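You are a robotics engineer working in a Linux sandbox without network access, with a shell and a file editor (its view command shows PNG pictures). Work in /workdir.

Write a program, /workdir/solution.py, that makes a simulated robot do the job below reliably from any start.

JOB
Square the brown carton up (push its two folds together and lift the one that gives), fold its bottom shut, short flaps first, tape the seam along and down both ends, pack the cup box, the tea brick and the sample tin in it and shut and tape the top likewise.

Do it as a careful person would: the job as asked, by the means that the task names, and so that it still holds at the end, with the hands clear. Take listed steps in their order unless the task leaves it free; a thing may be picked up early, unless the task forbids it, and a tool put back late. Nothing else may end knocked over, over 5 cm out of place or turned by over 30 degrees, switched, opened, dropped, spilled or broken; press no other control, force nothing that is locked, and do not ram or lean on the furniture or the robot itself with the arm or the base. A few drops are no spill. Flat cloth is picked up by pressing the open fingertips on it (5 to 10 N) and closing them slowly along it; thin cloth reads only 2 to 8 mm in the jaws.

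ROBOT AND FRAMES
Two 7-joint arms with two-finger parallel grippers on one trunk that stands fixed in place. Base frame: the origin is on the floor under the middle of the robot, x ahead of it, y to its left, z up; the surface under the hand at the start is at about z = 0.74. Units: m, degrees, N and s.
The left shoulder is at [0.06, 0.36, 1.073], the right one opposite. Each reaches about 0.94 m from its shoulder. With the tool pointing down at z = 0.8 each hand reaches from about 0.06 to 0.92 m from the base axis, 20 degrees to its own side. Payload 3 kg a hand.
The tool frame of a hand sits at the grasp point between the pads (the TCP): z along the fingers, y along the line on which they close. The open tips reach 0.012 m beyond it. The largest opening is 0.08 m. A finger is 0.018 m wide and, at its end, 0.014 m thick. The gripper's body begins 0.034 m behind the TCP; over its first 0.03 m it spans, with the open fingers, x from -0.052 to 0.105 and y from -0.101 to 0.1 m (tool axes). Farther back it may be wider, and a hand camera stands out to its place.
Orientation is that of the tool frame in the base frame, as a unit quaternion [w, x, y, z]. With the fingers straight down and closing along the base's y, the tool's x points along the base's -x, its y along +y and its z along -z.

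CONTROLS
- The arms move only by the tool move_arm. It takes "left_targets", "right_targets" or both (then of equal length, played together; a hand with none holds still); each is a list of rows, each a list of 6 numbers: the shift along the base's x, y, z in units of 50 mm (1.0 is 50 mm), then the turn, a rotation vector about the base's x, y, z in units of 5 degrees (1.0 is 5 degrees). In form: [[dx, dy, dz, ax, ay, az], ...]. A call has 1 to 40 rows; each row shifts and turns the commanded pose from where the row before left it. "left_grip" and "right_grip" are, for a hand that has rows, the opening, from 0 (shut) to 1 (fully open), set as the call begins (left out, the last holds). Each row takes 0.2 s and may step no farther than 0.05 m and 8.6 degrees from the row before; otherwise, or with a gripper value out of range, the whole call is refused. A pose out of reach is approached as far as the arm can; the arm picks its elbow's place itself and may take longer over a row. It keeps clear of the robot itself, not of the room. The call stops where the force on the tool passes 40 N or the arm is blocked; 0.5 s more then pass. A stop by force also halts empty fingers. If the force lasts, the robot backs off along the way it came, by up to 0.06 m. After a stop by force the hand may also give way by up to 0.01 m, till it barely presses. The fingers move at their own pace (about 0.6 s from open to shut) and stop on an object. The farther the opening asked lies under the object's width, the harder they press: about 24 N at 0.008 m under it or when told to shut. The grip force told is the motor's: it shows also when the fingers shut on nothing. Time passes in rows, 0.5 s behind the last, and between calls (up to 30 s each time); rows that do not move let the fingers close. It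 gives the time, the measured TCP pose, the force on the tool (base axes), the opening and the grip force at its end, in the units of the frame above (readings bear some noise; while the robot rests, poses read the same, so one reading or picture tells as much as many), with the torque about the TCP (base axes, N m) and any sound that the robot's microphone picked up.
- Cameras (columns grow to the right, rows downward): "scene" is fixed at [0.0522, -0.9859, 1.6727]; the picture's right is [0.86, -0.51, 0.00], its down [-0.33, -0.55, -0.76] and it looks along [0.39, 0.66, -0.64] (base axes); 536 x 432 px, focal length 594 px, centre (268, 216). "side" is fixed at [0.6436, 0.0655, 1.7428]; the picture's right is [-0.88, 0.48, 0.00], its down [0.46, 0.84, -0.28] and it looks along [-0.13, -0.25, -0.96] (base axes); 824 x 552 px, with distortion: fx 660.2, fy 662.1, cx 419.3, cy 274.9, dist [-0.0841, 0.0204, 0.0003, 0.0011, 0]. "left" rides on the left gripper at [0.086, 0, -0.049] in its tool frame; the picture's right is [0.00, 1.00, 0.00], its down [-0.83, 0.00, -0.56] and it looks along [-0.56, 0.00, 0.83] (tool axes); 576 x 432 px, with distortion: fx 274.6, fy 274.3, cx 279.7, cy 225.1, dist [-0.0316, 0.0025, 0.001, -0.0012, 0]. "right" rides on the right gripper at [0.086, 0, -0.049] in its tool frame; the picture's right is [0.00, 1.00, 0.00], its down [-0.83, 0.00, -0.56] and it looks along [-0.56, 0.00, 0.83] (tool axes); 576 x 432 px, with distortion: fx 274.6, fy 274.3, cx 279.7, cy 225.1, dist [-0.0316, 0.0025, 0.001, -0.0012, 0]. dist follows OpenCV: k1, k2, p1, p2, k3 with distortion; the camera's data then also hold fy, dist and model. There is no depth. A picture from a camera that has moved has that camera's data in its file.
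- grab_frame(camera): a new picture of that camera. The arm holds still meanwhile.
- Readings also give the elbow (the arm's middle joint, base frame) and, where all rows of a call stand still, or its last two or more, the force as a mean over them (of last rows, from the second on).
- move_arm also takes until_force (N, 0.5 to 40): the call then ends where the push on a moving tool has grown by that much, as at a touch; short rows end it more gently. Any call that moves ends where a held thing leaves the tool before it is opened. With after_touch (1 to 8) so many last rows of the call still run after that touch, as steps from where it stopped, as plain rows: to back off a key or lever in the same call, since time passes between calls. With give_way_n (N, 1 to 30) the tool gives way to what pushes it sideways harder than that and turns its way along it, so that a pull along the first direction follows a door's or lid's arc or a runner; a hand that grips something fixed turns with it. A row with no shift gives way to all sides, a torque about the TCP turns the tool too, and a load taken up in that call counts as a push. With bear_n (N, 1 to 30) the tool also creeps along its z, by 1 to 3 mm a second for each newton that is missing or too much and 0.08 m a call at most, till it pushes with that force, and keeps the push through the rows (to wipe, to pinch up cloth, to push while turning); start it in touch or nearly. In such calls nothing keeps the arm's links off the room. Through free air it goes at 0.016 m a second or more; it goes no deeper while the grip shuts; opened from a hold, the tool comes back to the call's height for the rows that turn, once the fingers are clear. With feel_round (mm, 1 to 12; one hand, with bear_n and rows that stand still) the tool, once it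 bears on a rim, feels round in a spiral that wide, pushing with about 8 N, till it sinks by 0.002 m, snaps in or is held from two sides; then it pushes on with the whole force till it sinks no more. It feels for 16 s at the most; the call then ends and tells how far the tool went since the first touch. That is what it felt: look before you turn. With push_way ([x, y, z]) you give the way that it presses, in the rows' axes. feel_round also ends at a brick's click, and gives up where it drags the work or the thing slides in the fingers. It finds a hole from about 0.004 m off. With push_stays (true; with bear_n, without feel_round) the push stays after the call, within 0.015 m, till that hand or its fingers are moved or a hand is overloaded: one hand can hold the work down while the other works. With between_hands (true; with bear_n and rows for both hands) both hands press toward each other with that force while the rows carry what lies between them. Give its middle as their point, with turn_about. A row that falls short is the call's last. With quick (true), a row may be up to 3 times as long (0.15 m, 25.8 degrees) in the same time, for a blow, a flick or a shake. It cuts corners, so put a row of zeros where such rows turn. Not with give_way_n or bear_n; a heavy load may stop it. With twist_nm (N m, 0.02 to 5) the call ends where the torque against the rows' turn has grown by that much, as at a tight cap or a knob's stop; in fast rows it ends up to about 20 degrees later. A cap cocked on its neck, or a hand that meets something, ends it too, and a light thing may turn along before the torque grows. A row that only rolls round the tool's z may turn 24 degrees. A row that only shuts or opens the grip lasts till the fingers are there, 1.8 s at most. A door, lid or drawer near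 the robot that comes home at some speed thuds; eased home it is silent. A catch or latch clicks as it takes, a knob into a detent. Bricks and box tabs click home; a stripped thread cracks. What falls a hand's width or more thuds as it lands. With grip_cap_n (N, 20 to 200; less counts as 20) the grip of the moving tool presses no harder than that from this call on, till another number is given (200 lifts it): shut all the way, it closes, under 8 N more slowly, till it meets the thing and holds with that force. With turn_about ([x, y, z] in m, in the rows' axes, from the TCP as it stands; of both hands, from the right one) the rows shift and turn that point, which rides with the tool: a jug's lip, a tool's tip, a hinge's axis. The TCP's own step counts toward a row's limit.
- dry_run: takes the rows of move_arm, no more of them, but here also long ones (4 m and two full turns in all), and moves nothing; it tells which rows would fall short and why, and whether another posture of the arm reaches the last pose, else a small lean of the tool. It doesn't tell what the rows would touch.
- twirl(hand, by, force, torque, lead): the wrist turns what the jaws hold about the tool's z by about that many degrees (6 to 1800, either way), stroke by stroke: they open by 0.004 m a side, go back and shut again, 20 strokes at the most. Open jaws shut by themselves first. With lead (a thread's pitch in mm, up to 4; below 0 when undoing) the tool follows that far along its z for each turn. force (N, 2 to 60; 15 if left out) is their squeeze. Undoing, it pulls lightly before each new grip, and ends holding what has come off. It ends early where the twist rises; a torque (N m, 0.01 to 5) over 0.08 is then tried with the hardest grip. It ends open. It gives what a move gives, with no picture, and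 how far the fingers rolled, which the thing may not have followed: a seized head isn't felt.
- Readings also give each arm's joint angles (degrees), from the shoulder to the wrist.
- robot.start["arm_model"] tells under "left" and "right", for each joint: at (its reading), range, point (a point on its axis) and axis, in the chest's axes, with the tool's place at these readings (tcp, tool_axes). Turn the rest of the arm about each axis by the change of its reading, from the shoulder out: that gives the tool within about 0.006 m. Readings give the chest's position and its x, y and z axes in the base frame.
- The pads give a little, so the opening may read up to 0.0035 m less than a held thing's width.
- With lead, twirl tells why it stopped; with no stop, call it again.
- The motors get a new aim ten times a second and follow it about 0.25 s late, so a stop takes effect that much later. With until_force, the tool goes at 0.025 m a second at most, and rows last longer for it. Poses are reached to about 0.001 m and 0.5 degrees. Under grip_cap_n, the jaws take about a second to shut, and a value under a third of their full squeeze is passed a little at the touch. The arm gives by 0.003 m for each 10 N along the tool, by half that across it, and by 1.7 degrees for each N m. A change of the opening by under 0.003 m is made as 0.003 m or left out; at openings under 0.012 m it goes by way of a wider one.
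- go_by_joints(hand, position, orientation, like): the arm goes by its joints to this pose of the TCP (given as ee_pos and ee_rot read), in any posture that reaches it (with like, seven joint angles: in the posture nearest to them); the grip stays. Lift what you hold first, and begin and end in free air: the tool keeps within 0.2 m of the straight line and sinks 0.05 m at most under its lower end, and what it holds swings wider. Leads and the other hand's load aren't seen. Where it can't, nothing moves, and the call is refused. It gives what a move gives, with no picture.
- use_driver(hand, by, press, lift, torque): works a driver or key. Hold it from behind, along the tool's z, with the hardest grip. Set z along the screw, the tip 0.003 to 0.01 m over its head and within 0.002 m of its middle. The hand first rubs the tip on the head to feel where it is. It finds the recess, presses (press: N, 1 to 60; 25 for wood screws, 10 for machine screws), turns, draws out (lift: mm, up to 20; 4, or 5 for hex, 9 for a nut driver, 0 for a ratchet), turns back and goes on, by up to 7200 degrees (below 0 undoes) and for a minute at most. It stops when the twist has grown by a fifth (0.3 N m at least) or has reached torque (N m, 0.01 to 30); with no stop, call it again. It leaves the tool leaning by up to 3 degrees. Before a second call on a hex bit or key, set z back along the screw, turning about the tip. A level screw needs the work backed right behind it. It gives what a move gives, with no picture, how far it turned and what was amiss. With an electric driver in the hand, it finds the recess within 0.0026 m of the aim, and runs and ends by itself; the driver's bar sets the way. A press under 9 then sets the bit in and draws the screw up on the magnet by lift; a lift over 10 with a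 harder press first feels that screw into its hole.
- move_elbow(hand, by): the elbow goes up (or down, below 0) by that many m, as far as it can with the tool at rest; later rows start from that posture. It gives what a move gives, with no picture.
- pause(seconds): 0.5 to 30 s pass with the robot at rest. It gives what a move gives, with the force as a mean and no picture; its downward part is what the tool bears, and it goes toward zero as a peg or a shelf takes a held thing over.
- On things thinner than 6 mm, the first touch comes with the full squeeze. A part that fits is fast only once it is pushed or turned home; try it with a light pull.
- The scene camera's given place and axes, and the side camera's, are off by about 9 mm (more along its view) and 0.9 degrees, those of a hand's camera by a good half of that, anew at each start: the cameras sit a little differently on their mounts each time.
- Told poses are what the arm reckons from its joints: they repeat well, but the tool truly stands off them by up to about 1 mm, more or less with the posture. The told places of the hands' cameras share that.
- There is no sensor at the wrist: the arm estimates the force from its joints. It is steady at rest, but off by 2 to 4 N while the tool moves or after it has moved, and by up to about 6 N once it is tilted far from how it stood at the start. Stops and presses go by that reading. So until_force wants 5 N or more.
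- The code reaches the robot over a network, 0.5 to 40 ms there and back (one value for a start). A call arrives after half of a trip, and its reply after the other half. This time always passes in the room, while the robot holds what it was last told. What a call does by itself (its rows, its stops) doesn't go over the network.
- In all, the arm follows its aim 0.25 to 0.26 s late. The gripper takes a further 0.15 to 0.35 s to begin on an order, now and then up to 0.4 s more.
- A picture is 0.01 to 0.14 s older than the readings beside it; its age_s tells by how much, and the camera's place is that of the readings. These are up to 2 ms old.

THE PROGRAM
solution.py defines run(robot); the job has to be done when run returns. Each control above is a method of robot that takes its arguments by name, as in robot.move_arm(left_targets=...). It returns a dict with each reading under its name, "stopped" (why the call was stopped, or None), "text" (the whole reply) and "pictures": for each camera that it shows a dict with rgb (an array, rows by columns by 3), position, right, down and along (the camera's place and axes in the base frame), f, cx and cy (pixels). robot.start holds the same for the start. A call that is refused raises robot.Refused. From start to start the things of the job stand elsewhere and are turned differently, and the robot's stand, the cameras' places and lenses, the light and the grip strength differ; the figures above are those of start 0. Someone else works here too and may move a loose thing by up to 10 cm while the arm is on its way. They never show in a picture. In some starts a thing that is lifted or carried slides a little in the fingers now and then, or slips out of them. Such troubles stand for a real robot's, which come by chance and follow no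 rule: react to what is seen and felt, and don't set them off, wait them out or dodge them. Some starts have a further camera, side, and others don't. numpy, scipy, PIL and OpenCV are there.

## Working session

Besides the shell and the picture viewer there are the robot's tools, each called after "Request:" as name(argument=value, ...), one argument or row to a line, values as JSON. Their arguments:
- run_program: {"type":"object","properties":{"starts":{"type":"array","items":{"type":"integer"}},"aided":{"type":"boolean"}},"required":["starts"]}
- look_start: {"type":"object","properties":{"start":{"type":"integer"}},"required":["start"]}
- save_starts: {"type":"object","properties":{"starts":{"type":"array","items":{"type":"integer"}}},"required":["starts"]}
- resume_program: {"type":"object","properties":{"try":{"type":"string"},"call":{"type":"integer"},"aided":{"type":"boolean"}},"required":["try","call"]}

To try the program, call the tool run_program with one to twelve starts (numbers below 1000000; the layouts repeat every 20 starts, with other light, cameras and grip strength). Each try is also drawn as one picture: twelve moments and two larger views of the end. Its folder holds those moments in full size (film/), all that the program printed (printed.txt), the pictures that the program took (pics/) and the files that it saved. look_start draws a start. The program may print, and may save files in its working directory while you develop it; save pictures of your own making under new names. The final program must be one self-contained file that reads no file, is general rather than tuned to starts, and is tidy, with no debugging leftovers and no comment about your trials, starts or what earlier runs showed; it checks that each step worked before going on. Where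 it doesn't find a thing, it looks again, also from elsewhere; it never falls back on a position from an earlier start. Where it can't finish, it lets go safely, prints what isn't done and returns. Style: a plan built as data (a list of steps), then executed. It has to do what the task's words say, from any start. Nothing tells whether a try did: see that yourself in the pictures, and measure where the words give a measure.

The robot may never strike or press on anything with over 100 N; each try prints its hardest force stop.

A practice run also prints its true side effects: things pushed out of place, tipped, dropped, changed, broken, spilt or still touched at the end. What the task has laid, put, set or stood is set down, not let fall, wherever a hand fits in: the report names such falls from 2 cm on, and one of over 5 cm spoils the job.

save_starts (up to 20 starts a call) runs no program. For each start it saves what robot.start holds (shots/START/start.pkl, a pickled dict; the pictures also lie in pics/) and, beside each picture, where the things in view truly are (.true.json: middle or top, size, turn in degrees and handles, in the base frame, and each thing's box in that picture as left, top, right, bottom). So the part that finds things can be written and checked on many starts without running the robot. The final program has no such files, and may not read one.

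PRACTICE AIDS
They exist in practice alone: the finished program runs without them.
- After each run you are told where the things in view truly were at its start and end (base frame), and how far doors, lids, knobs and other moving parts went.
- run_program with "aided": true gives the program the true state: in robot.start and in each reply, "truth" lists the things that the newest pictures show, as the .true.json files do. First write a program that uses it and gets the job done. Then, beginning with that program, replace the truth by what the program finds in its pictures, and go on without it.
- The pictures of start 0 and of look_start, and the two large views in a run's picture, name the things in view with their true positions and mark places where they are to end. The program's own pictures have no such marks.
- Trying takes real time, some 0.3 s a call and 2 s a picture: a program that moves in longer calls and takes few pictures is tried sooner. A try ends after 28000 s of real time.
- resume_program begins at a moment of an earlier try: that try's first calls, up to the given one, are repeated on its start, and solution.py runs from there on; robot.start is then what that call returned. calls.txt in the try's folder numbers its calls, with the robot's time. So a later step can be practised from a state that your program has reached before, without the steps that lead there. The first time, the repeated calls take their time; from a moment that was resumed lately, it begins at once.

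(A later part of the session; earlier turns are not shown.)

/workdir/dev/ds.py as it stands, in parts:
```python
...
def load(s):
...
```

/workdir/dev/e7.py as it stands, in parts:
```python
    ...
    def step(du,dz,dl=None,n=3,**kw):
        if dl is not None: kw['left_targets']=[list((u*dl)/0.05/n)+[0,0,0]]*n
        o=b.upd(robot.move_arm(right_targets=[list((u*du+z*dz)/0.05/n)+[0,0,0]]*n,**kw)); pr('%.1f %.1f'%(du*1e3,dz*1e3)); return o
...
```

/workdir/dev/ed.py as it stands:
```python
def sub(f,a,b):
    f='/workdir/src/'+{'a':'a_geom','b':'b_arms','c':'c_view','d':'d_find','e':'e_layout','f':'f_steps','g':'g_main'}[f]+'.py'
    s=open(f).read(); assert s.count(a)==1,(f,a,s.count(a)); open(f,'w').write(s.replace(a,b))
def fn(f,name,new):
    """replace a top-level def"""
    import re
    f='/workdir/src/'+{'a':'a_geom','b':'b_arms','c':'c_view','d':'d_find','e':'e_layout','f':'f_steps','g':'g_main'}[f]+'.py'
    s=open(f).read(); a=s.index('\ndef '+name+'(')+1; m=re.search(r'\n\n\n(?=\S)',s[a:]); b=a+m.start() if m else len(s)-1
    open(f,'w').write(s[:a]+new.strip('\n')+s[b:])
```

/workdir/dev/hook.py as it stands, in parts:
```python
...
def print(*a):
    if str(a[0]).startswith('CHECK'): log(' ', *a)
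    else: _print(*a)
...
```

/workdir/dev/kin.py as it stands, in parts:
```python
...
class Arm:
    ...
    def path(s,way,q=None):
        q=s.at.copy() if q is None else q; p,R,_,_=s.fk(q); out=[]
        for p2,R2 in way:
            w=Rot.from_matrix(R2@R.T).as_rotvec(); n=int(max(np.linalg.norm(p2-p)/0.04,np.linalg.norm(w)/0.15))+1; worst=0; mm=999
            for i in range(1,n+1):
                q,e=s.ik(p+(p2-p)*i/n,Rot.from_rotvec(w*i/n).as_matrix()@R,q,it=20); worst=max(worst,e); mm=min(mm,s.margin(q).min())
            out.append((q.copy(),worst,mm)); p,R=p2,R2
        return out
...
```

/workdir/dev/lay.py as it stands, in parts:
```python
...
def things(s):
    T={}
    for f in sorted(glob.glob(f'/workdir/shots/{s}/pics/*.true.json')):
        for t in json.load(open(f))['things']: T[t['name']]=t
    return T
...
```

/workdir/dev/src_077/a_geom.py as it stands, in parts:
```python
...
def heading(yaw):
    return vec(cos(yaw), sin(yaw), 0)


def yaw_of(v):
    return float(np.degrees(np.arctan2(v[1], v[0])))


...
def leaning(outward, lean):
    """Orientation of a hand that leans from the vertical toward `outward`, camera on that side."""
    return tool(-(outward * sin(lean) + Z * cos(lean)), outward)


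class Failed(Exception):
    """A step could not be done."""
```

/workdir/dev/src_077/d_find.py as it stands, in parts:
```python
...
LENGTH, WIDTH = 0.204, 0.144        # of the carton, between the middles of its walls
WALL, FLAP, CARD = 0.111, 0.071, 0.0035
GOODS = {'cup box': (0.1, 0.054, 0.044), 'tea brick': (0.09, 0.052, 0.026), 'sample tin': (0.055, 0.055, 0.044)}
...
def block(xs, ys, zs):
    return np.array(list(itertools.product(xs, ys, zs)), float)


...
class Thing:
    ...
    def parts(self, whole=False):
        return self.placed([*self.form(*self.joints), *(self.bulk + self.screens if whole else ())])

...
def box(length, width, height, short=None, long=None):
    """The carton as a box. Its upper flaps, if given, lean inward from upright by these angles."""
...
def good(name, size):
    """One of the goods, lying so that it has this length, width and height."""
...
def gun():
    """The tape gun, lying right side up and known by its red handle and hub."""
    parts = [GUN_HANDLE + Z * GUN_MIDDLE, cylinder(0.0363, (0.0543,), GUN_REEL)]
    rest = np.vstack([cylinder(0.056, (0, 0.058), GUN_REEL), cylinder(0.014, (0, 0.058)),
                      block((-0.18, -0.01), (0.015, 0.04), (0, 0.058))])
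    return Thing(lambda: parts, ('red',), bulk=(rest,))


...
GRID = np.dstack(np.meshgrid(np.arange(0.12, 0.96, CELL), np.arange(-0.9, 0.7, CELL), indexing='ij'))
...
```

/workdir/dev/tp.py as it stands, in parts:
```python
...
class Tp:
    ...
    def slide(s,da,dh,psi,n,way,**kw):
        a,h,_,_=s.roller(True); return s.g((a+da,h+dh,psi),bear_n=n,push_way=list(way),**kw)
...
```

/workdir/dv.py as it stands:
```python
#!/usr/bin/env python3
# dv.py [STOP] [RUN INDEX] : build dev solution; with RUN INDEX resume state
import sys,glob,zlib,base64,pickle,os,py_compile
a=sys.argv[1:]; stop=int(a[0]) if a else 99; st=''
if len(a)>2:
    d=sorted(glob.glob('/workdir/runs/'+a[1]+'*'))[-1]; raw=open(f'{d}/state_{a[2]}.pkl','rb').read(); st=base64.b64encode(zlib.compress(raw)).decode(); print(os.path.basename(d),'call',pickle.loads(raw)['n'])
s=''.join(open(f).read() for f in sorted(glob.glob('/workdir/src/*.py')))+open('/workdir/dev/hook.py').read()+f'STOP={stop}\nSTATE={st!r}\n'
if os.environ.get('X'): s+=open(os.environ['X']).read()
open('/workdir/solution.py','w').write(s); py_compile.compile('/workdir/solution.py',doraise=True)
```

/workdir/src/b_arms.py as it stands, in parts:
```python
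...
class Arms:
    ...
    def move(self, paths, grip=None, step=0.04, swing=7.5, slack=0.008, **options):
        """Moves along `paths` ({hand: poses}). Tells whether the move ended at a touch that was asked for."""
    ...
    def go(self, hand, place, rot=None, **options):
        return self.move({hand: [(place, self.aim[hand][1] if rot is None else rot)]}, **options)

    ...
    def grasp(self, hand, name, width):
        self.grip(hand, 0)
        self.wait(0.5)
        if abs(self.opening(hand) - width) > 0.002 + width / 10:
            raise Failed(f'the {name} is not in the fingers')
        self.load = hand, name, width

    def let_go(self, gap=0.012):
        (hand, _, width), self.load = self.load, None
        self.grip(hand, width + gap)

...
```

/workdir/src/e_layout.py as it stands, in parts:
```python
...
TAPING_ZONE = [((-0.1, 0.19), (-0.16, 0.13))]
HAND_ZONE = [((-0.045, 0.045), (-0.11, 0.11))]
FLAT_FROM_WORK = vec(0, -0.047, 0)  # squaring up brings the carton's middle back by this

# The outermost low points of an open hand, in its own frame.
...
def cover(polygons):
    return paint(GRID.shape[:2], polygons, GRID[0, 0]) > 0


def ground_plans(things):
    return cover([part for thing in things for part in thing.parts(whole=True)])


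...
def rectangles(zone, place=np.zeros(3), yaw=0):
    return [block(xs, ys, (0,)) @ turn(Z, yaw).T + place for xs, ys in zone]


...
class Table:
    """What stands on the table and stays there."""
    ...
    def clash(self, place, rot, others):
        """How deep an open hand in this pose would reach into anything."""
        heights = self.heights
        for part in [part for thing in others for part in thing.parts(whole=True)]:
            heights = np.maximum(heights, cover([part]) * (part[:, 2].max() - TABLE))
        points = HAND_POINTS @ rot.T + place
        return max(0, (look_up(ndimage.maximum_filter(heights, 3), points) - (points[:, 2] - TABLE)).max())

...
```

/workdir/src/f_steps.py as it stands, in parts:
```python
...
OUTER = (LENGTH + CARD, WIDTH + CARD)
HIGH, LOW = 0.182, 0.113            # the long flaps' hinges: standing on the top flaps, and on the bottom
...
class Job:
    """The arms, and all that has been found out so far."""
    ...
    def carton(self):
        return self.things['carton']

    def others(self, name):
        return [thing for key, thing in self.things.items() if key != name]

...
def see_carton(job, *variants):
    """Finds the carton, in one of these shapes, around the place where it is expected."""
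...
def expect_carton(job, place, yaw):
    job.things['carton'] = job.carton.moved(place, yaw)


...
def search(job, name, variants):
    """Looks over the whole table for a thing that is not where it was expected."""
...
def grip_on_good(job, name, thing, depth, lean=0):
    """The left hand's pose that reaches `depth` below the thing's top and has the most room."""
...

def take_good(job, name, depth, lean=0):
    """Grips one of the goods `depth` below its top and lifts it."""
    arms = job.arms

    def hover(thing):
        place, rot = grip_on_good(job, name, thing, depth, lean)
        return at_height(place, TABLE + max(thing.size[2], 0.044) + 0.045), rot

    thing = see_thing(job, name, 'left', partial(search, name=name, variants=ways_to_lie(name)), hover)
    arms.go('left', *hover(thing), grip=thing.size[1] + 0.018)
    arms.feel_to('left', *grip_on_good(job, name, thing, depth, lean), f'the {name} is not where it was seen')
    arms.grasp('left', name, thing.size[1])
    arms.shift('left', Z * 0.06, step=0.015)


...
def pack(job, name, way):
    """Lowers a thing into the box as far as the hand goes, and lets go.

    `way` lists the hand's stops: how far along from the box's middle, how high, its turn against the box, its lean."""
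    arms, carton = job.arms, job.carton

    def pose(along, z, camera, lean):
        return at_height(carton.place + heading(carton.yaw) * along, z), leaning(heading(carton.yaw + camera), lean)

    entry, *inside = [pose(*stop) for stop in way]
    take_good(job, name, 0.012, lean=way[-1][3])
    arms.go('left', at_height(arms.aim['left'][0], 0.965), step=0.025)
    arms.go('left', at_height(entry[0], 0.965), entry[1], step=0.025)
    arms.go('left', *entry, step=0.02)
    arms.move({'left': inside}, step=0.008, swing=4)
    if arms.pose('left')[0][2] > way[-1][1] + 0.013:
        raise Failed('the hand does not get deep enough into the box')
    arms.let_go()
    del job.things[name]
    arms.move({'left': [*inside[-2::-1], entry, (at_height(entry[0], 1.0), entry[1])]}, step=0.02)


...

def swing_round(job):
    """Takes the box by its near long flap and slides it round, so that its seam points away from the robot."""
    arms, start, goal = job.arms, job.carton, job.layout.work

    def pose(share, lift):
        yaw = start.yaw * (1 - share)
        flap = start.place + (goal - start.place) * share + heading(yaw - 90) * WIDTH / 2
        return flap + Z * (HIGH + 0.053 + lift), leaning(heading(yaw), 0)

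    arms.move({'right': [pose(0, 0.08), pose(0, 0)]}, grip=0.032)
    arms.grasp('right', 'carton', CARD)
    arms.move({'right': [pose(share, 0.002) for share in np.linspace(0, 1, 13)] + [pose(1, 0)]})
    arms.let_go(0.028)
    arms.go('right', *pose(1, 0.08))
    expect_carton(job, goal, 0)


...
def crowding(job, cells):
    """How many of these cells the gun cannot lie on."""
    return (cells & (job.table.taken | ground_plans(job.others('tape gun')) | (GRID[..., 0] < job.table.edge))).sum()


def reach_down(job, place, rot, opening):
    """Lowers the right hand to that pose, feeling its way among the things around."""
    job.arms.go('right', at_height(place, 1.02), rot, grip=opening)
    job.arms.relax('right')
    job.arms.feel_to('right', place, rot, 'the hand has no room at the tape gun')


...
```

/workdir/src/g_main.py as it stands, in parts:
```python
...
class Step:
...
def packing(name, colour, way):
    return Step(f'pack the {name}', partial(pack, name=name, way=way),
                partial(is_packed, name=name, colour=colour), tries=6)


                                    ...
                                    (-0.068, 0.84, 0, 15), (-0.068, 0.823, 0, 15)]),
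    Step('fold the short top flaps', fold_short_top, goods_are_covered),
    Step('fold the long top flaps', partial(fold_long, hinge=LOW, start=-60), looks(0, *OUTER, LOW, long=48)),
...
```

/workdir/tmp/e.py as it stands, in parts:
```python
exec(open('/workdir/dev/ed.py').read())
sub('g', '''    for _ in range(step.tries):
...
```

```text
truly, at the start (base frame, m): brown carton middle [0.483, 0.077, 0.742], turned -83.0 degrees; cup box middle [0.354, 0.256, 0.762], turned 41.0 degrees; brown carton inside top [0.434, 0.07, 0.813], turned -83.0 degrees; tea brick middle [0.471, 0.273, 0.753], turned 115.0 degrees; sample tin middle [0.657, 0.276, 0.762], turned -41.0 degrees; celadon cup middle [0.445, 0.47, 0.755], turned 90.0 degrees; small caddy middle [0.523, 0.415, 0.765], turned 90.0 degrees; brown carton back wall middle [0.501, -0.062, 0.751], turned to 178.0 degrees (shut 90.0, open 0.0); brown carton right wall middle [0.505, -0.092, 0.744], turned to 2.0 degrees (shut 90.0, open 0.0); clay lid rest middle [0.37, 0.425, 0.753], turned 90.0 degrees; caddy stopper middle [0.523, 0.49, 0.751], turned 90.0 degrees; brown carton back top flap middle [0.591, -0.05, 0.751], turned to 0.0 degrees (shut 90.0, open 0.0); celadon cup middle [0.37, 0.51, 0.755], turned 90.0 degrees; celadon cup middle [0.445, 0.55, 0.755], turned 90.0 degrees; brown carton right top flap middle [0.591, -0.081, 0.744], turned to -0.0 degrees (shut 90.0, open 0.0); brown carton back bottom flap middle [0.41, -0.074, 0.751], turned to 0.0 degrees (shut 90.0, open 0.0)
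truly, at the end (base frame, m): brown carton middle [0.524, -0.095, 0.797], turned -153.0 degrees; cup box middle [0.52, -0.021, 0.769], turned -152.0 degrees; brown carton inside top [0.492, -0.031, 0.748], turned -153.0 degrees; tea brick middle [0.483, -0.036, 0.801], turned 118.0 degrees; sample tin middle [0.435, -0.065, 0.769], turned -105.0 degrees; brown carton left top flap middle [0.549, -0.004, 0.849], turned to 90.0 degrees (shut 90.0, open 0.0); brown carton right top flap middle [0.429, -0.062, 0.849], turned to 90.0 degrees (shut 90.0, open 0.0); brown carton back top flap middle [0.47, -0.002, 0.853], turned to 90.3 degrees (shut 90.0, open 0.0); brown carton front top flap middle [0.508, -0.064, 0.853], turned to 90.3 degrees (shut 90.0, open 0.0); brown carton left wall middle [0.58, 0.014, 0.797], turned to 87.6 degrees (shut 90.0, open 0.0); brown carton right wall middle [0.398, -0.079, 0.797], turned to 87.6 degrees (shut 90.0, open 0.0); brown carton back wall middle [0.454, 0.03, 0.797], turned to 92.4 degrees (shut 90.0, open 0.0); brown carton left bottom flap middle [0.549, -0.004, 0.745], turned to 89.7 degrees (shut 90.0, open 0.0); brown carton back bottom flap middle [0.47, -0.002, 0.742], turned to 90.0 degrees (shut 90.0, open 0.0); brown carton front bottom flap middle [0.508, -0.064, 0.742], turned to 90.0 degrees (shut 90.0, open 0.0); red tape gun middle [0.481, -0.407, 0.769], turned 0.0 degrees
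truly, parts that move: brown carton back wall turns from 90 (shut) to 0 (open) degrees: 178 at the start, 45 to 178 on the way, 92.4 at the end; brown carton right wall turns from 90 (shut) to 0 (open) degrees: 2 at the start, 2 to 135.1 on the way, 87.6 at the end; brown carton back top flap turns from 90 (shut) to 0 (open) degrees: 0 at the start, -98.3 to 90.3 on the way, 90.3 at the end; brown carton right top flap turns from 90 (shut) to 0 (open) degrees: -0 at the start, -6.2 to 143.5 on the way, 90 at the end; brown carton back bottom flap turns from 90 (shut) to 0 (open) degrees: 0 at the start, -0.2 to 90.3 on the way, 90 at the end; brown carton left bottom flap turns from 90 (shut) to 0 (open) degrees: 0 at the start, 0 to 149.7 on the way, 89.7 at the end; brown carton right bottom flap turns from 90 (shut) to 0 (open) degrees: -0 at the start, -0 to 149.5 on the way, 89.7 at the end; brown carton left wall turns from 90 (shut) to 0 (open) degrees: 2 at the start, 2 to 135.1 on the way, 87.6 at the end
All steps are done.

start 109: the program ran to its end; ended at 724 s after 353 calls; force stops 0; side effects: cup box was let fall 4 cm into its place; sample tin was let fall 4 cm into its place; picture: runs/083_start109/film.png
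truly, at the start (base frame, m): brown carton middle [0.494, -0.015, 0.742], turned -83.0 degrees; cup box middle [0.445, 0.173, 0.762], turned -141.0 degrees; brown carton inside top [0.444, -0.021, 0.813], turned -83.0 degrees; tea brick middle [0.65, 0.197, 0.753], turned 31.0 degrees; sample tin middle [0.755, 0.118, 0.762], turned -88.0 degrees; brown carton right top flap middle [0.6, -0.174, 0.744], turned to -0.0 degrees (shut 90.0, open 0.0); brown carton back top flap middle [0.601, -0.144, 0.751], turned to 0.0 degrees (shut 90.0, open 0.0); small caddy middle [0.573, 0.365, 0.765], turned 90.0 degrees; brown carton right wall middle [0.513, -0.184, 0.744], turned to 2.0 degrees (shut 90.0, open 0.0); brown carton back wall middle [0.51, -0.154, 0.751], turned to 178.0 degrees (shut 90.0, open 0.0); red tape gun middle [0.62, -0.429, 0.769], turned 11.0 degrees; celadon cup middle [0.495, 0.42, 0.755], turned 90.0 degrees; clay lid rest middle [0.42, 0.375, 0.753], turned 90.0 degrees; caddy stopper middle [0.573, 0.44, 0.751], turned 90.0 degrees; celadon strainer middle [0.655, 0.395, 0.752], turned 90.0 degrees; leaflet middle [0.928, -0.154, 0.873], turned -89.0 degrees
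truly, at the end (base frame, m): brown carton middle [0.523, -0.094, 0.797], turned -153.0 degrees; cup box middle [0.517, -0.022, 0.769], turned 27.0 degrees; brown carton inside top [0.491, -0.03, 0.748], turned -153.0 degrees; tea brick middle [0.483, -0.034, 0.802], turned 116.0 degrees; sample tin middle [0.438, -0.06, 0.769], turned -152.0 degrees; brown carton left top flap middle [0.548, -0.002, 0.849], turned to 90.0 degrees (shut 90.0, open 0.0); brown carton right top flap middle [0.429, -0.06, 0.849], turned to 90.0 degrees (shut 90.0, open 0.0); brown carton back top flap middle [0.47, 0.0, 0.853], turned to 90.3 degrees (shut 90.0, open 0.0); brown carton front top flap middle [0.507, -0.062, 0.853], turned to 90.3 degrees (shut 90.0, open 0.0); brown carton left wall middle [0.579, 0.016, 0.797], turned to 87.7 degrees (shut 90.0, open 0.0); brown carton right wall middle [0.398, -0.077, 0.797], turned to 87.7 degrees (shut 90.0, open 0.0); brown carton back wall middle [0.454, 0.032, 0.797], turned to 92.3 degrees (shut 90.0, open 0.0); brown carton left bottom flap middle [0.548, -0.002, 0.745], turned to 89.7 degrees (shut 90.0, open 0.0); brown carton back bottom flap middle [0.47, 0.0, 0.742], turned to 90.0 degrees (shut 90.0, open 0.0); brown carton front bottom flap middle [0.507, -0.062, 0.742], turned to 90.0 degrees (shut 90.0, open 0.0); small caddy middle [0.573, 0.365, 0.765], turned 90.0 degrees
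truly, parts that move: brown carton right top flap turns from 90 (shut) to 0 (open) degrees: -0 at the start, -4.1 to 143.6 on the way, 90 at the end; brown carton back top flap turns from 90 (shut) to 0 (open) degrees: 0 at the start, -98.8 to 90.3 on the way, 90.3 at the end; brown carton right wall turns from 90 (shut) to 0 (open) degrees: 2 at the start, 2 to 135 on the way, 87.7 at the end; brown carton back wall turns from 90 (shut) to 0 (open) degrees: 178 at the start, 45 to 178 on the way, 92.3 at the end; brown carton back bottom flap turns from 90 (shut) to 0 (open) degrees: 0 at the start, -0.4 to 90.4 on the way, 90 at the end; brown carton right bottom flap turns from 90 (shut) to 0 (open) degrees: -0 at the start, -0 to 149.7 on the way, 89.7 at the end; brown carton front bottom flap turns from 90 (shut) to 0 (open) degrees: 0 at the start, 0 to 90.4 on the way, 90 at the end; brown carton left wall turns from 90 (shut) to 0 (open) degrees: 2 at the start, 2 to 135 on the way, 87.7 at the end
survey the table: the tea brick was not found
All steps are done.
```

View /workdir/runs/083_start107/film.png

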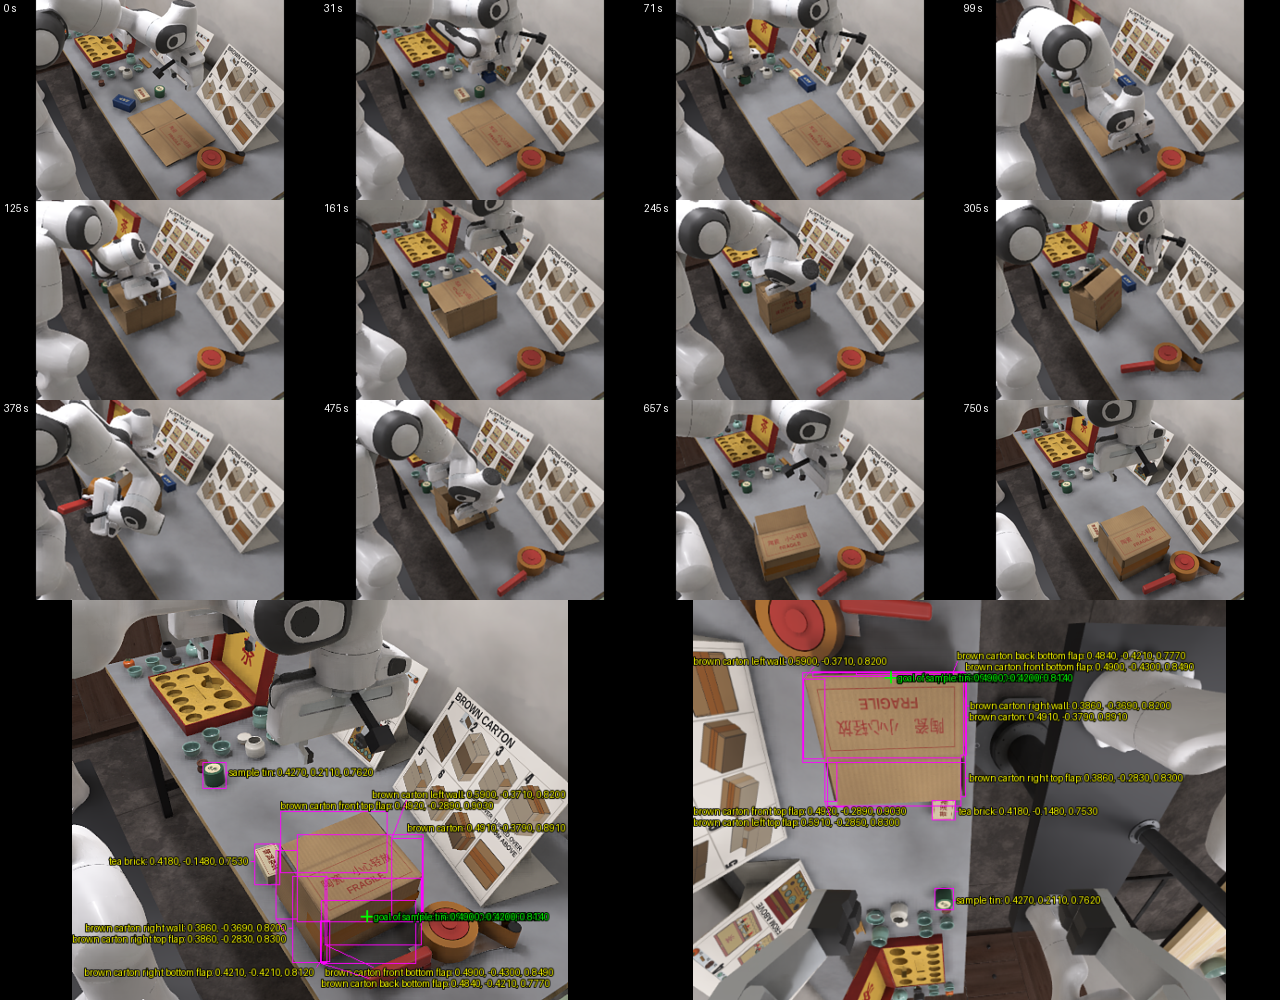

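```bash
cd /workdir; cp solution.py final_083.py; tail -150 runs/083_start107/calls.txt | cut -c1-170 | head -150; ls runs/083_start107/ runs/083_start107/film
```

```text
273 506.5 s move_arm
274 509.2 s move_arm
275 512.2 s move_arm
276 513.4 s go_by_joints
277 513.4 s grab_frame
278 513.4 s grab_frame
279 517.4 s move_arm
280 518.9 s move_arm
281 518.9 s grab_frame
282 520.5 s move_arm
283 523.6 s move_arm
284 525.1 s move_arm
285 526.1 s pause
286 527.3 s move_arm
287 528.8 s move_arm
288 531.4 s move_arm
289 532.5 s move_arm
290 533.4 s move_arm
291 535.4 s move_arm
292 535.4 s grab_frame
293 535.4 s grab_frame
294 539.7 s move_arm
295 539.7 s grab_frame
296 539.7 s grab_frame
297 541.4 s move_arm
298 541.4 s grab_frame
299 541.4 s grab_frame
300 544.6 s move_arm
301 544.6 s grab_frame
302 544.6 s grab_frame
303 547.3 s move_arm
304 547.3 s grab_frame
305 547.3 s grab_frame
306 550.8 s move_arm
307 552.3 s move_arm
308 552.3 s grab_frame
309 553.9 s move_arm
310 557.0 s move_arm
311 558.5 s move_arm
312 559.5 s pause
313 560.8 s move_arm
314 563.2 s move_arm
315 565.3 s move_arm
316 566.6 s move_arm
317 568.1 s move_arm
318 569.2 s move_arm
319 570.1 s move_arm
320 572.0 s move_arm
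321 573.3 s go_by_joints
322 573.3 s grab_frame
323 573.3 s grab_frame
324 577.6 s move_arm
325 577.6 s grab_frame
326 577.6 s grab_frame
327 579.3 s move_arm
328 579.3 s grab_frame
329 579.3 s grab_frame
330 582.5 s move_arm
331 582.5 s grab_frame
332 582.5 s grab_frame
333 585.2 s move_arm
334 585.2 s grab_frame
335 585.2 s grab_frame
336 589.1 s move_arm
337 590.6 s move_arm
338 590.6 s grab_frame
339 592.1 s move_arm
340 595.4 s move_arm
341 596.9 s move_arm
342 597.9 s pause
343 600.0 s move_arm
344 601.7 s move_arm
345 604.0 s move_arm
346 605.4 s move_arm
347 606.9 s move_arm
348 608.0 s move_arm
349 610.3 s move_arm
350 613.4 s move_arm
351 615.3 s move_arm
352 616.8 s move_arm
353 618.1 s move_arm
354 620.2 s move_arm
355 620.2 s grab_frame
356 620.3 s grab_frame
357 623.3 s move_arm
358 625.0 s move_arm
359 625.0 s grab_frame
360 626.5 s move_arm
361 629.6 s move_arm
362 631.8 s move_arm
363 632.8 s pause
364 634.1 s move_arm
365 635.8 s move_arm
366 638.9 s move_arm
367 640.4 s move_arm
368 645.0 s move_arm
369 646.5 s move_arm
370 650.4 s move_arm
371 652.3 s move_arm
372 652.3 s grab_frame
373 652.3 s grab_frame
374 656.8 s move_arm
375 656.8 s grab_frame
376 656.8 s grab_frame
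377 658.5 s move_arm
378 658.5 s grab_frame
379 658.5 s grab_frame
380 661.8 s move_arm
381 661.8 s grab_frame
382 661.8 s grab_frame
383 663.9 s move_arm
384 663.9 s grab_frame
385 663.9 s grab_frame
386 669.7 s move_arm
387 670.8 s move_arm
388 671.5 s move_arm
389 672.6 s move_arm
390 673.9 s move_arm
391 679.2 s move_arm
392 680.7 s go_by_joints
393 680.7 s grab_frame
394 680.7 s grab_frame
395 688.4 s move_arm
396 689.9 s move_arm
397 689.9 s grab_frame
398 696.6 s move_arm
399 696.6 s grab_frame
400 702.7 s move_arm
401 705.8 s move_arm
402 707.3 s move_arm
403 708.3 s pause
404 709.6 s move_arm
405 711.3 s move_arm
406 717.9 s move_arm
407 719.6 s move_arm
408 721.1 s move_arm
409 722.0 s move_arm
410 728.9 s move_arm
411 732.0 s move_arm
412 734.2 s move_arm
413 735.5 s move_arm
414 736.9 s move_arm
415 742.6 s move_arm
416 744.7 s go_by_joints
417 744.7 s grab_frame
418 744.7 s grab_frame
419 747.4 s move_arm
420 748.3 s move_arm
421 749.4 s move_arm
422 750.3 s move_arm
runs/083_start107/:
calls.txt
film
film.png
pics
printed.txt
solution.py

runs/083_start107/film:
00_0s.png
01_31s.png
02_71s.png
03_99s.png
04_125s.png
05_161s.png
06_245s.png
07_305s.png
08_378s.png
09_475s.png
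10_657s.png
11_750s.png
```

```bash
cd /workdir && ./dv.py 17
```

```text
(no output)
```

Request:
run_program(
  starts=[107],
  aided=true,
)

```text
start 107: the program ran to its end; ended at 548 s after 293 calls; force stops 0; side effects: cup box was let fall 3 cm into its place; picture: runs/084_start107/film.png
truly, at the start (base frame, m): brown carton middle [0.553, -0.133, 0.742], turned -88.0 degrees; cup box middle [0.451, 0.045, 0.762], turned 121.0 degrees; brown carton inside top [0.504, -0.135, 0.813], turned -88.0 degrees; tea brick middle [0.56, 0.068, 0.753], turned -93.0 degrees; sample tin middle [0.645, 0.033, 0.762], turned -83.0 degrees; small caddy middle [0.573, 0.265, 0.765], turned 90.0 degrees; clay lid rest middle [0.42, 0.275, 0.753], turned 90.0 degrees; brown carton back wall middle [0.558, -0.273, 0.751], turned to 178.0 degrees (shut 90.0, open 0.0); celadon cup middle [0.495, 0.32, 0.755], turned 90.0 degrees; brown carton right wall middle [0.56, -0.303, 0.744], turned to 2.0 degrees (shut 90.0, open 0.0); brown carton back top flap middle [0.65, -0.27, 0.751], turned to 0.0 degrees (shut 90.0, open 0.0); brown carton back bottom flap middle [0.467, -0.276, 0.751], turned to 0.0 degrees (shut 90.0, open 0.0); caddy stopper middle [0.573, 0.34, 0.751], turned 90.0 degrees; brown carton right top flap middle [0.647, -0.3, 0.744], turned to -0.0 degrees (shut 90.0, open 0.0); brown carton right bottom flap middle [0.472, -0.306, 0.744], turned to -0.0 degrees (shut 90.0, open 0.0); celadon strainer middle [0.655, 0.295, 0.752], turned 90.0 degrees
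truly, at the end (base frame, m): brown carton middle [0.499, -0.137, 0.797], turned 178.0 degrees; cup box middle [0.53, -0.071, 0.769], turned 178.0 degrees; brown carton inside top [0.501, -0.066, 0.748], turned 178.0 degrees; tea brick middle [0.493, -0.066, 0.802], turned -92.0 degrees; sample tin middle [0.427, 0.21, 0.762], turned -54.0 degrees; brown carton front top flap middle [0.498, -0.167, 0.873], turned to -56.1 degrees (shut 90.0, open 0.0); brown carton back top flap middle [0.498, 0.036, 0.872], turned to -58.1 degrees (shut 90.0, open 0.0); brown carton left top flap middle [0.601, -0.069, 0.885], turned to -1.1 degrees (shut 90.0, open 0.0); brown carton right top flap middle [0.395, -0.062, 0.885], turned to -1.5 degrees (shut 90.0, open 0.0); brown carton back wall middle [0.497, 0.006, 0.797], turned to 92.7 degrees (shut 90.0, open 0.0); brown carton left wall middle [0.6, -0.069, 0.797], turned to 87.3 degrees (shut 90.0, open 0.0); small caddy middle [0.573, 0.265, 0.765], turned 90.0 degrees; brown carton right wall middle [0.396, -0.062, 0.797], turned to 87.3 degrees (shut 90.0, open 0.0)
truly, parts that move: brown carton back wall turns from 90 (shut) to 0 (open) degrees: 178 at the start, 45 to 178 on the way, 92.7 at the end; brown carton right wall turns from 90 (shut) to 0 (open) degrees: 2 at the start, 2 to 135 on the way, 87.3 at the end; brown carton back top flap turns from 90 (shut) to 0 (open) degrees: 0 at the start, -100.2 to 2.2 on the way, -58.1 at the end; brown carton back bottom flap turns from 90 (shut) to 0 (open) degrees: 0 at the start, 0 to 90.3 on the way, 90.1 at the end; brown carton right top flap turns from 90 (shut) to 0 (open) degrees: -0 at the start, -3.5 to -0 on the way, -1.5 at the end; brown carton right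 bottom flap turns from 90 (shut) to 0 (open) degrees: -0 at the start, -0 to 149.8 on the way, 89.9 at the end; brown carton front bottom flap turns from 90 (shut) to 0 (open) degrees: 0 at the start, 0 to 90.4 on the way, 90.2 at the end; brown carton left bottom flap turns from 90 (shut) to 0 (open) degrees: 0 at the start, 0 to 150.3 on the way, 89.9 at the end
tape the bottom: the tape gun slipped out of the fingers
All steps are done.
```

```bash
cd /workdir && ls runs/083_start107/pics/*.png | tail -75 | xargs -n1 basename | tr '\n' ' '; python3 - <<'E'
import glob,cv2,numpy as np,os,json
fs=sorted(glob.glob('/workdir/runs/083_start107/pics/*.png'))
print(len(fs))
E
```

```text
176_left.png 177_right.png 180_right.png 194_left.png 195_right.png 197_left.png 199_left.png 200_right.png 202_left.png 203_right.png 205_left.png 206_right.png 208_left.png 209_right.png 212_left.png 213_right.png 216_right.png 230_right.png 257_left.png 258_right.png 260_left.png 261_right.png 269_left.png 270_right.png 278_left.png 279_right.png 289_left.png 290_right.png 299_left.png 300_right.png 303_left.png 318_left.png 319_right.png 322_left.png 334_left.png 335_right.png 337_left.png 338_right.png 340_left.png 341_right.png 343_left.png 344_right.png 346_left.png 347_right.png 350_left.png 365_left.png 366_right.png 368_left.png 369_right.png 371_left.png 372_right.png 374_left.png 375_right.png 377_left.png 378_right.png 382_left.png 400_left.png 401_right.png 404_left.png 417_left.png 418_right.png 421_left.png 422_right.png 424_left.png 425_right.png 427_left.png 428_right.png 430_left.png 431_right.png 439_left.png 440_right.png 443_left.png 446_left.png 465_left.png 466_right.png 104
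```

```bash
cd /workdir && cat > dev/sheet.py <<'E'
import sys,cv2,numpy as np,os
d=sys.argv[1]; names=sys.argv[2:]
ims=[]
for n in names:
    im=cv2.imread(f'{d}/pics/{n}.png'); im=cv2.resize(im,(384,288),interpolation=cv2.INTER_AREA); cv2.putText(im,n,(4,16),0,0.55,(0,255,255),2); ims.append(im)
while len(ims)%4: ims.append(ims[0]*0)
cv2.imwrite('/tmp/sheet.png',np.vstack([np.hstack(ims[i:i+4]) for i in range(0,len(ims),4)]))
E
python3 dev/sheet.py runs/083_start107 318_left 322_left 334_left 335_right 350_left 365_left 366_right 382_left 400_left 401_right 404_left 417_left 418_right 439_left 443_left 446_left
```

```text
(no output)
```

View /tmp/sheet.png

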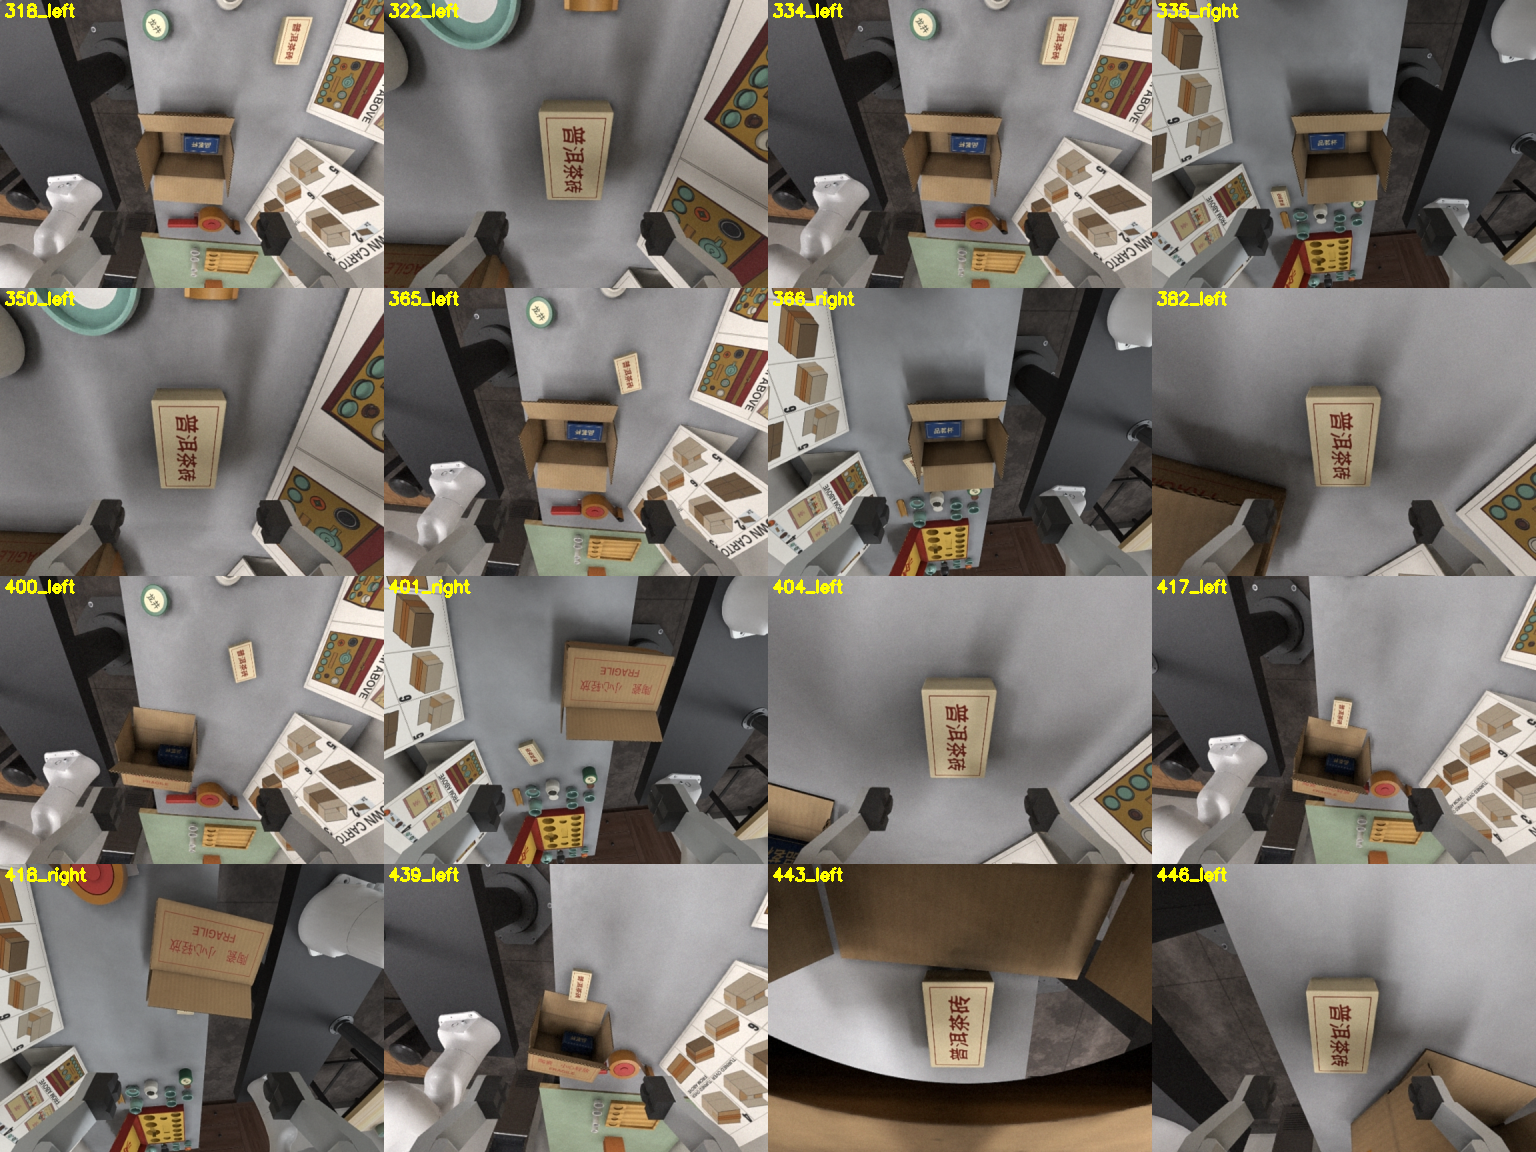

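```bash
cd /workdir && cat > dev/slips.py <<'E'
import glob,re,os
n=0
for f in sorted(glob.glob('/workdir/runs/0[4-8]*/log.txt')):
    L=open(f).read().split('\n')
    if not any(l.startswith('STEP 0') for l in L) or not any('pack the sample tin' in l for l in L if l.startswith('STEP')): continue
    n+=1; step='';car=None;pend=False
    for i,l in enumerate(L):
        if l.startswith('STEP'): step=l
        m=re.match(r'  SEE carton (\S+) (\S+) (\S+)',l)
        if m: car=tuple(map(float,m.groups()))
        if 'FAILED' in l and 'slipped out' in l and 'gun' not in l:
            last=[x for x in L[i-2:i] if x.startswith('   .')][-1]
            nxt=[x for x in L[i:i+70] if x.startswith('    locate') and 'card' not in x]
            pos=re.search(r'l\[([^\]]*)\]',last).group(1)
            w=nxt[0].split()[2:6] if nxt else None
            rel=None
            if w and w[0]!='None' and 'pack' in step: rel='%.3f %.3f yaw %s %s'%(float(w[0])-car[0],float(w[1])-car[1],w[2],w[3])
            if 'pack' in step: print(os.path.basename(os.path.dirname(f)),step.split('call')[0][8:],'| hand',pos,'| rel',rel)
print(n)
E
python3 dev/slips.py
```

```text
058_start26 pack the tea brick  | hand 0.658 0.223 0.82  | rel 0.082 0.276 yaw 78.3 q0.91
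063_start49 pack the tea brick  | hand 0.582 0.067 0.965 | rel 0.094 0.173 yaw 72.4 q0.96
074_start60 pack the sample tin  | hand 0.393 0.135 0.965 | rel 0.082 0.254 yaw 43.1 q0.96
077_start79 pack the sample tin  | hand 0.481 0.27  0.963 | rel 0.005 0.318 yaw 68.7 q0.96
50
```

```bash
cd /workdir && python3 - <<'E'
exec(open('/workdir/dev/ed.py').read())
sub('e',"HAND_ZONE = [((-0.045, 0.045), (-0.11, 0.11))]\n","HAND_ZONE = [((-0.045, 0.045), (-0.11, 0.11))]\nCAMERA_ZONE = [((-0.062, 0.115), (-0.035, 0.035))]\n")
fn('f','swing_round','''def slide(job, goal, toward, reach, hinge):
    """Takes the box by the upright flap that stands `toward` this side of it and slides it, straight, to the goal."""
    arms, start = job.arms, job.carton

    def pose(share, lift):
        out = start.yaw * (1 - share) + toward
        flap = start.place + (goal - start.place) * share + heading(out) * reach
        return flap + Z * (hinge + 0.053 + lift), leaning(heading(out + 90), 0)

    arms.move({'right': [pose(0, 0.08), pose(0, 0)]}, grip=0.032)
    arms.grasp('right', 'carton', CARD)
    arms.move({'right': [pose(share, 0.002) for share in np.linspace(0, 1, 13)] + [pose(1, 0)]})
    arms.let_go(0.028)
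    arms.go('right', *pose(1, 0.08))
    expect_carton(job, goal, 0)


def swing_round(job):
    """Slides the box round by its near long flap, so that its seam points away from the robot."""
    slide(job, job.layout.work, -90, WIDTH / 2, HIGH)


def have_open_box_at(job, spot):
    for _ in range(3):
        if np.linalg.norm(job.carton.place - spot) < 0.02 and abs(job.carton.yaw) < 10:
            return
        slide(job, spot, 180, LENGTH / 2, LOW - 0.004)
        see_carton(job, job.carton)
    raise Failed('the box does not follow the hand')


def recentre(job):
    have_open_box_at(job, job.layout.work)
''')
sub('f','''def take_good(job, name, depth, lean=0):
    """Grips one of the goods `depth` below its top and lifts it."""
    arms = job.arms

    def hover(thing):
        place, rot = grip_on_good(job, name, thing, depth, lean)
''','''def hemmed_in(job, place, rot):
    """Whether a hand that comes down to this pose would meet the open box."""
    hand = cover(rectangles(HAND_ZONE + CAMERA_ZONE, place, yaw_of(rot[:, 0])))
    return bool(job.carton.size) and (hand & ground_plans([job.carton])).any()


def spot_for_box(job, name, lean):
    """The spot nearest to its own from which the open box leaves the hand room to take that thing."""
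    for shift in sorted(block((0, -0.04, 0.04), np.arange(-4, 3) * 0.04, (0,)), key=np.linalg.norm):
        moved = replace(job, things={**job.things, 'carton': job.carton.moved(job.layout.work + shift, 0)})
        free = not shift.any() or crowding(moved, 'carton', cover(moved.carton.parts()[:1])) == 0
        if free and not hemmed_in(moved, *grip_on_good(moved, name, job.things[name], 0, lean)):
            return moved.carton.place
    raise Failed(f'the hand cannot get at the {name}')


def take_good(job, name, depth, lean=0):
    """Grips one of the goods `depth` below its top and lifts it."""
    arms = job.arms

    def hover(thing):
        place, rot = grip_on_good(job, name, thing, depth, lean)
        if hemmed_in(job, place, rot):
            raise Failed(f'the {name} lies too close to the box')
''')
E
grep -n "crowding" src/*.py; cat dev/rv.py | head -40; cat dev/surveys.py | head -30
```

```text
src/f_steps.py:181:        free = not shift.any() or crowding(moved, 'carton', cover(moved.carton.parts()[:1])) == 0
src/f_steps.py:560:def crowding(job, cells):
src/f_steps.py:587:        return crowding(job, cover(rectangles([((-0.2, 0), (0.03 * side, 0.15 * side))], thing.place, thing.yaw)))
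src/f_steps.py:615:    laying = [awkwardness(job, by_handle_end(goal, twirl + thing.roll)) + crowding(job, ground_plans([goal])) / 3
src/f_steps.py:622:        room = crowding(job, ground_plans([there]) & near(there.place, 0.2) | near(there.place, 0.09))
# helpers to look at pictures of a run
exec(open('/workdir/dev/vis.py').read())
import glob,json
def rundir(r): return sorted(glob.glob('/workdir/runs/'+r+'*'))[-1]
def state(r,i=None):
    d=rundir(r); f=f'{d}/state_{i}.pkl' if i is not None else sorted(glob.glob(d+'/state_*.pkl'))[-1]
    return pickle.load(open(f,'rb'))
def pics(r): return [f[:-4] for f in sorted(glob.glob(rundir(r)+'/pics/*.png'),key=lambda f:int(os.path.basename(f).split('_')[0])) if f.endswith(('left.png','right.png'))]
def rview(f,opt,opening=0.08):
    p=json.load(open(f+'.json')); p['rgb']=cv2.imread(f+'.png')[:,:,::-1]
    return View(p,opening).develop(*opt[f.split('_')[-1]])
def unfold(v,c,yaw,H,img=None):
    s,w=np.meshgrid(np.arange(-0.2,0.2,0.0007),np.arange(-0.06,0.06,0.0007)); e=0.1037
    P=np.dstack([np.clip(s,-e,e),w,H+0.002-np.maximum(np.abs(s)-e,0)])@turn(Z,yaw).T+vec(c[0],c[1],TABLE)
    im=cv2.remap(v.rgb if img is None else img,v.project(P).astype(np.float32),None,cv2.INTER_LINEAR)
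    for k in (-0.05,0,):
        for sg in(1,-1): im[:8,int((sg*(e-k)+0.2)/0.0007)]=255
    return im
def step_pics(r):
    """step index -> picture files, from log order"""
    P=[p for p in pics(r) if not os.path.basename(p).startswith('000')]; out={}; k=0; cur=None
    for l in open(rundir(r)+'/log.txt'):
        if l.startswith('STEP'): cur=int(l.split()[1])
        if ' pic ' in l: out.setdefault(cur,[]).append(P[k]); k+=1
    return out
# all recorded surveys: start -> (views, truth)
exec(open('/workdir/dev/rv.py').read())
def truth0(s):
    T={}
    for f in glob.glob('/workdir/shots/%d/pics/*.true.json'%(s%20)):
        for t in json.load(open(f))['things']: T.setdefault(t['name'],t)
    return T
def all_surveys():
    seen=set()
    for f in sorted(glob.glob('/workdir/runs/*/state_1.pkl'),reverse=True):
        r=f.split('/')[-2]; s=int(r.split('start')[1])
        if s in seen: continue
        sp=step_pics(r)
        if 0 not in sp: continue
        seen.add(s); opt=state(r,1)['rest']['optics']
        yield s,[rview(p,opt) for p in sp[0][:8]],truth0(s)
    for s in range(20,40):
        if s not in seen:
            yield s,[d['v'] for d in views(s) if d['label']=='survey'],truth0(s)
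```

```bash
cd /workdir && python3 - <<'E'
exec(open('/workdir/dev/ed.py').read())
fn('f','spot_for_box','''def crowding(job, name, cells):
    """How many of these cells that thing cannot lie on."""
    return (cells & (job.table.taken | ground_plans(job.others(name)) | (GRID[..., 0] < job.table.edge))).sum()


def make_way(job, name, lean):
    """Has the open box at the spot nearest to its own from which it leaves the hand room to take that thing."""
    def in_reach(state):
        return not hemmed_in(state, *grip_on_good(state, name, job.things[name], 0, lean))

    for shift in sorted(block((0, -0.04, 0.04), np.arange(-4, 3) * 0.04, (0,)), key=np.linalg.norm):
        moved = job.carton.moved(job.layout.work + shift, 0)
        blocked = shift.any() and crowding(job, 'carton', cover(moved.parts()[:1]))
        if not blocked and in_reach(replace(job, things={**job.things, 'carton': moved})):
            have_open_box_at(job, moved.place)
            if in_reach(job):
                return
    raise Failed(f'the hand cannot get at the {name}')
''')
s=open('src/f_steps.py').read()
a=s.index('def crowding(job, cells):'); b=s.index('def reach_down')
s=s[:a]+s[b:]
s=s.replace("crowding(job, cover(rectangles([((-0.2","crowding(job, 'tape gun', cover(rectangles([((-0.2").replace("crowding(job, ground_plans([","crowding(job, 'tape gun', ground_plans([")
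open('src/f_steps.py','w').write(s)
sub('f','''    arms, carton = job.arms, job.carton

    def pose(along, z, camera, lean):''','''    make_way(job, name, lean=way[-1][3])
    arms, carton = job.arms, job.carton

    def pose(along, z, camera, lean):''')
sub('g',"    Step('fold the short top flaps'","    Step('have the box at its place', recentre),\n    Step('fold the short top flaps'")
sub('g',"colour=colour), tries=6)","colour=colour), tries=8)")
E
grep -n "crowding" src/*.py | cut -c1-170
cat > /tmp/t.py <<'E'
import glob,pickle,os,re,time
src=''.join(open(f).read() for f in sorted(glob.glob('/workdir/src/*.py'))); exec(src)
n=0
for f in sorted(glob.glob('/workdir/runs/0[78]*/state_15.pkl')):
    S=pickle.load(open(f,'rb')); job=Job(None)
    job.table=Table(~S['table']['taken'] & (GRID[...,0]>=S['table']['edge']))
    for k,v in S['things'].items():
        t=good(k,v[3]) if k in GOODS else gun() if 'gun' in k else box(*OUTER,LOW,short=0,long=-56)
        job.things[k]=t.moved(v[:2],v[2])
    n+=1
    for name,lean in (('cup box',0),('tea brick',0),('sample tin',15)):
        p=grip_on_good(job,name,job.things[name],0.012,lean)
        if hemmed_in(job,*p): print(f.split('/')[-2],name,(job.things[name].place-job.carton.place).round(3),round(yaw_of(p[1][:,0])),job.table.clash(*p,job.others(name)))
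        del job.things[name]
print(n)
E
python3 /tmp/t.py
```

```text
src/f_steps.py:177:def crowding(job, name, cells):
src/f_steps.py:189:        blocked = shift.any() and crowding(job, 'carton', cover(moved.parts()[:1]))
src/f_steps.py:593:        return crowding(job, 'tape gun', cover(rectangles([((-0.2, 0), (0.03 * side, 0.15 * side))], thing.place, thing.yaw)))
src/f_steps.py:621:    laying = [awkwardness(job, by_handle_end(goal, twirl + thing.roll)) + crowding(job, 'tape gun', ground_plans([goal])) / 3
src/f_steps.py:628:        room = crowding(job, 'tape gun', ground_plans([there]) & near(there.place, 0.2) | near(there.place, 0.09))Traceback (most recent call last):
  File "/tmp/t.py", line 12, in <module>
    p=grip_on_good(job,name,job.things[name],0.012,lean)
                            ~~~~~~~~~~^^^^^^
KeyError: 'cup box'
```

```bash
cd /workdir && sed -i "s/^        p=grip_on_good/        if name not in job.things: continue\n        p=grip_on_good/; s/0\[78\]\*/0[5-8]*/" /tmp/t.py && python3 /tmp/t.py
```

```text
074_start63 sample tin [0.219 0.126 0.   ] 165 0
077_start83 sample tin [0.218 0.128 0.   ] 165 0
52
```

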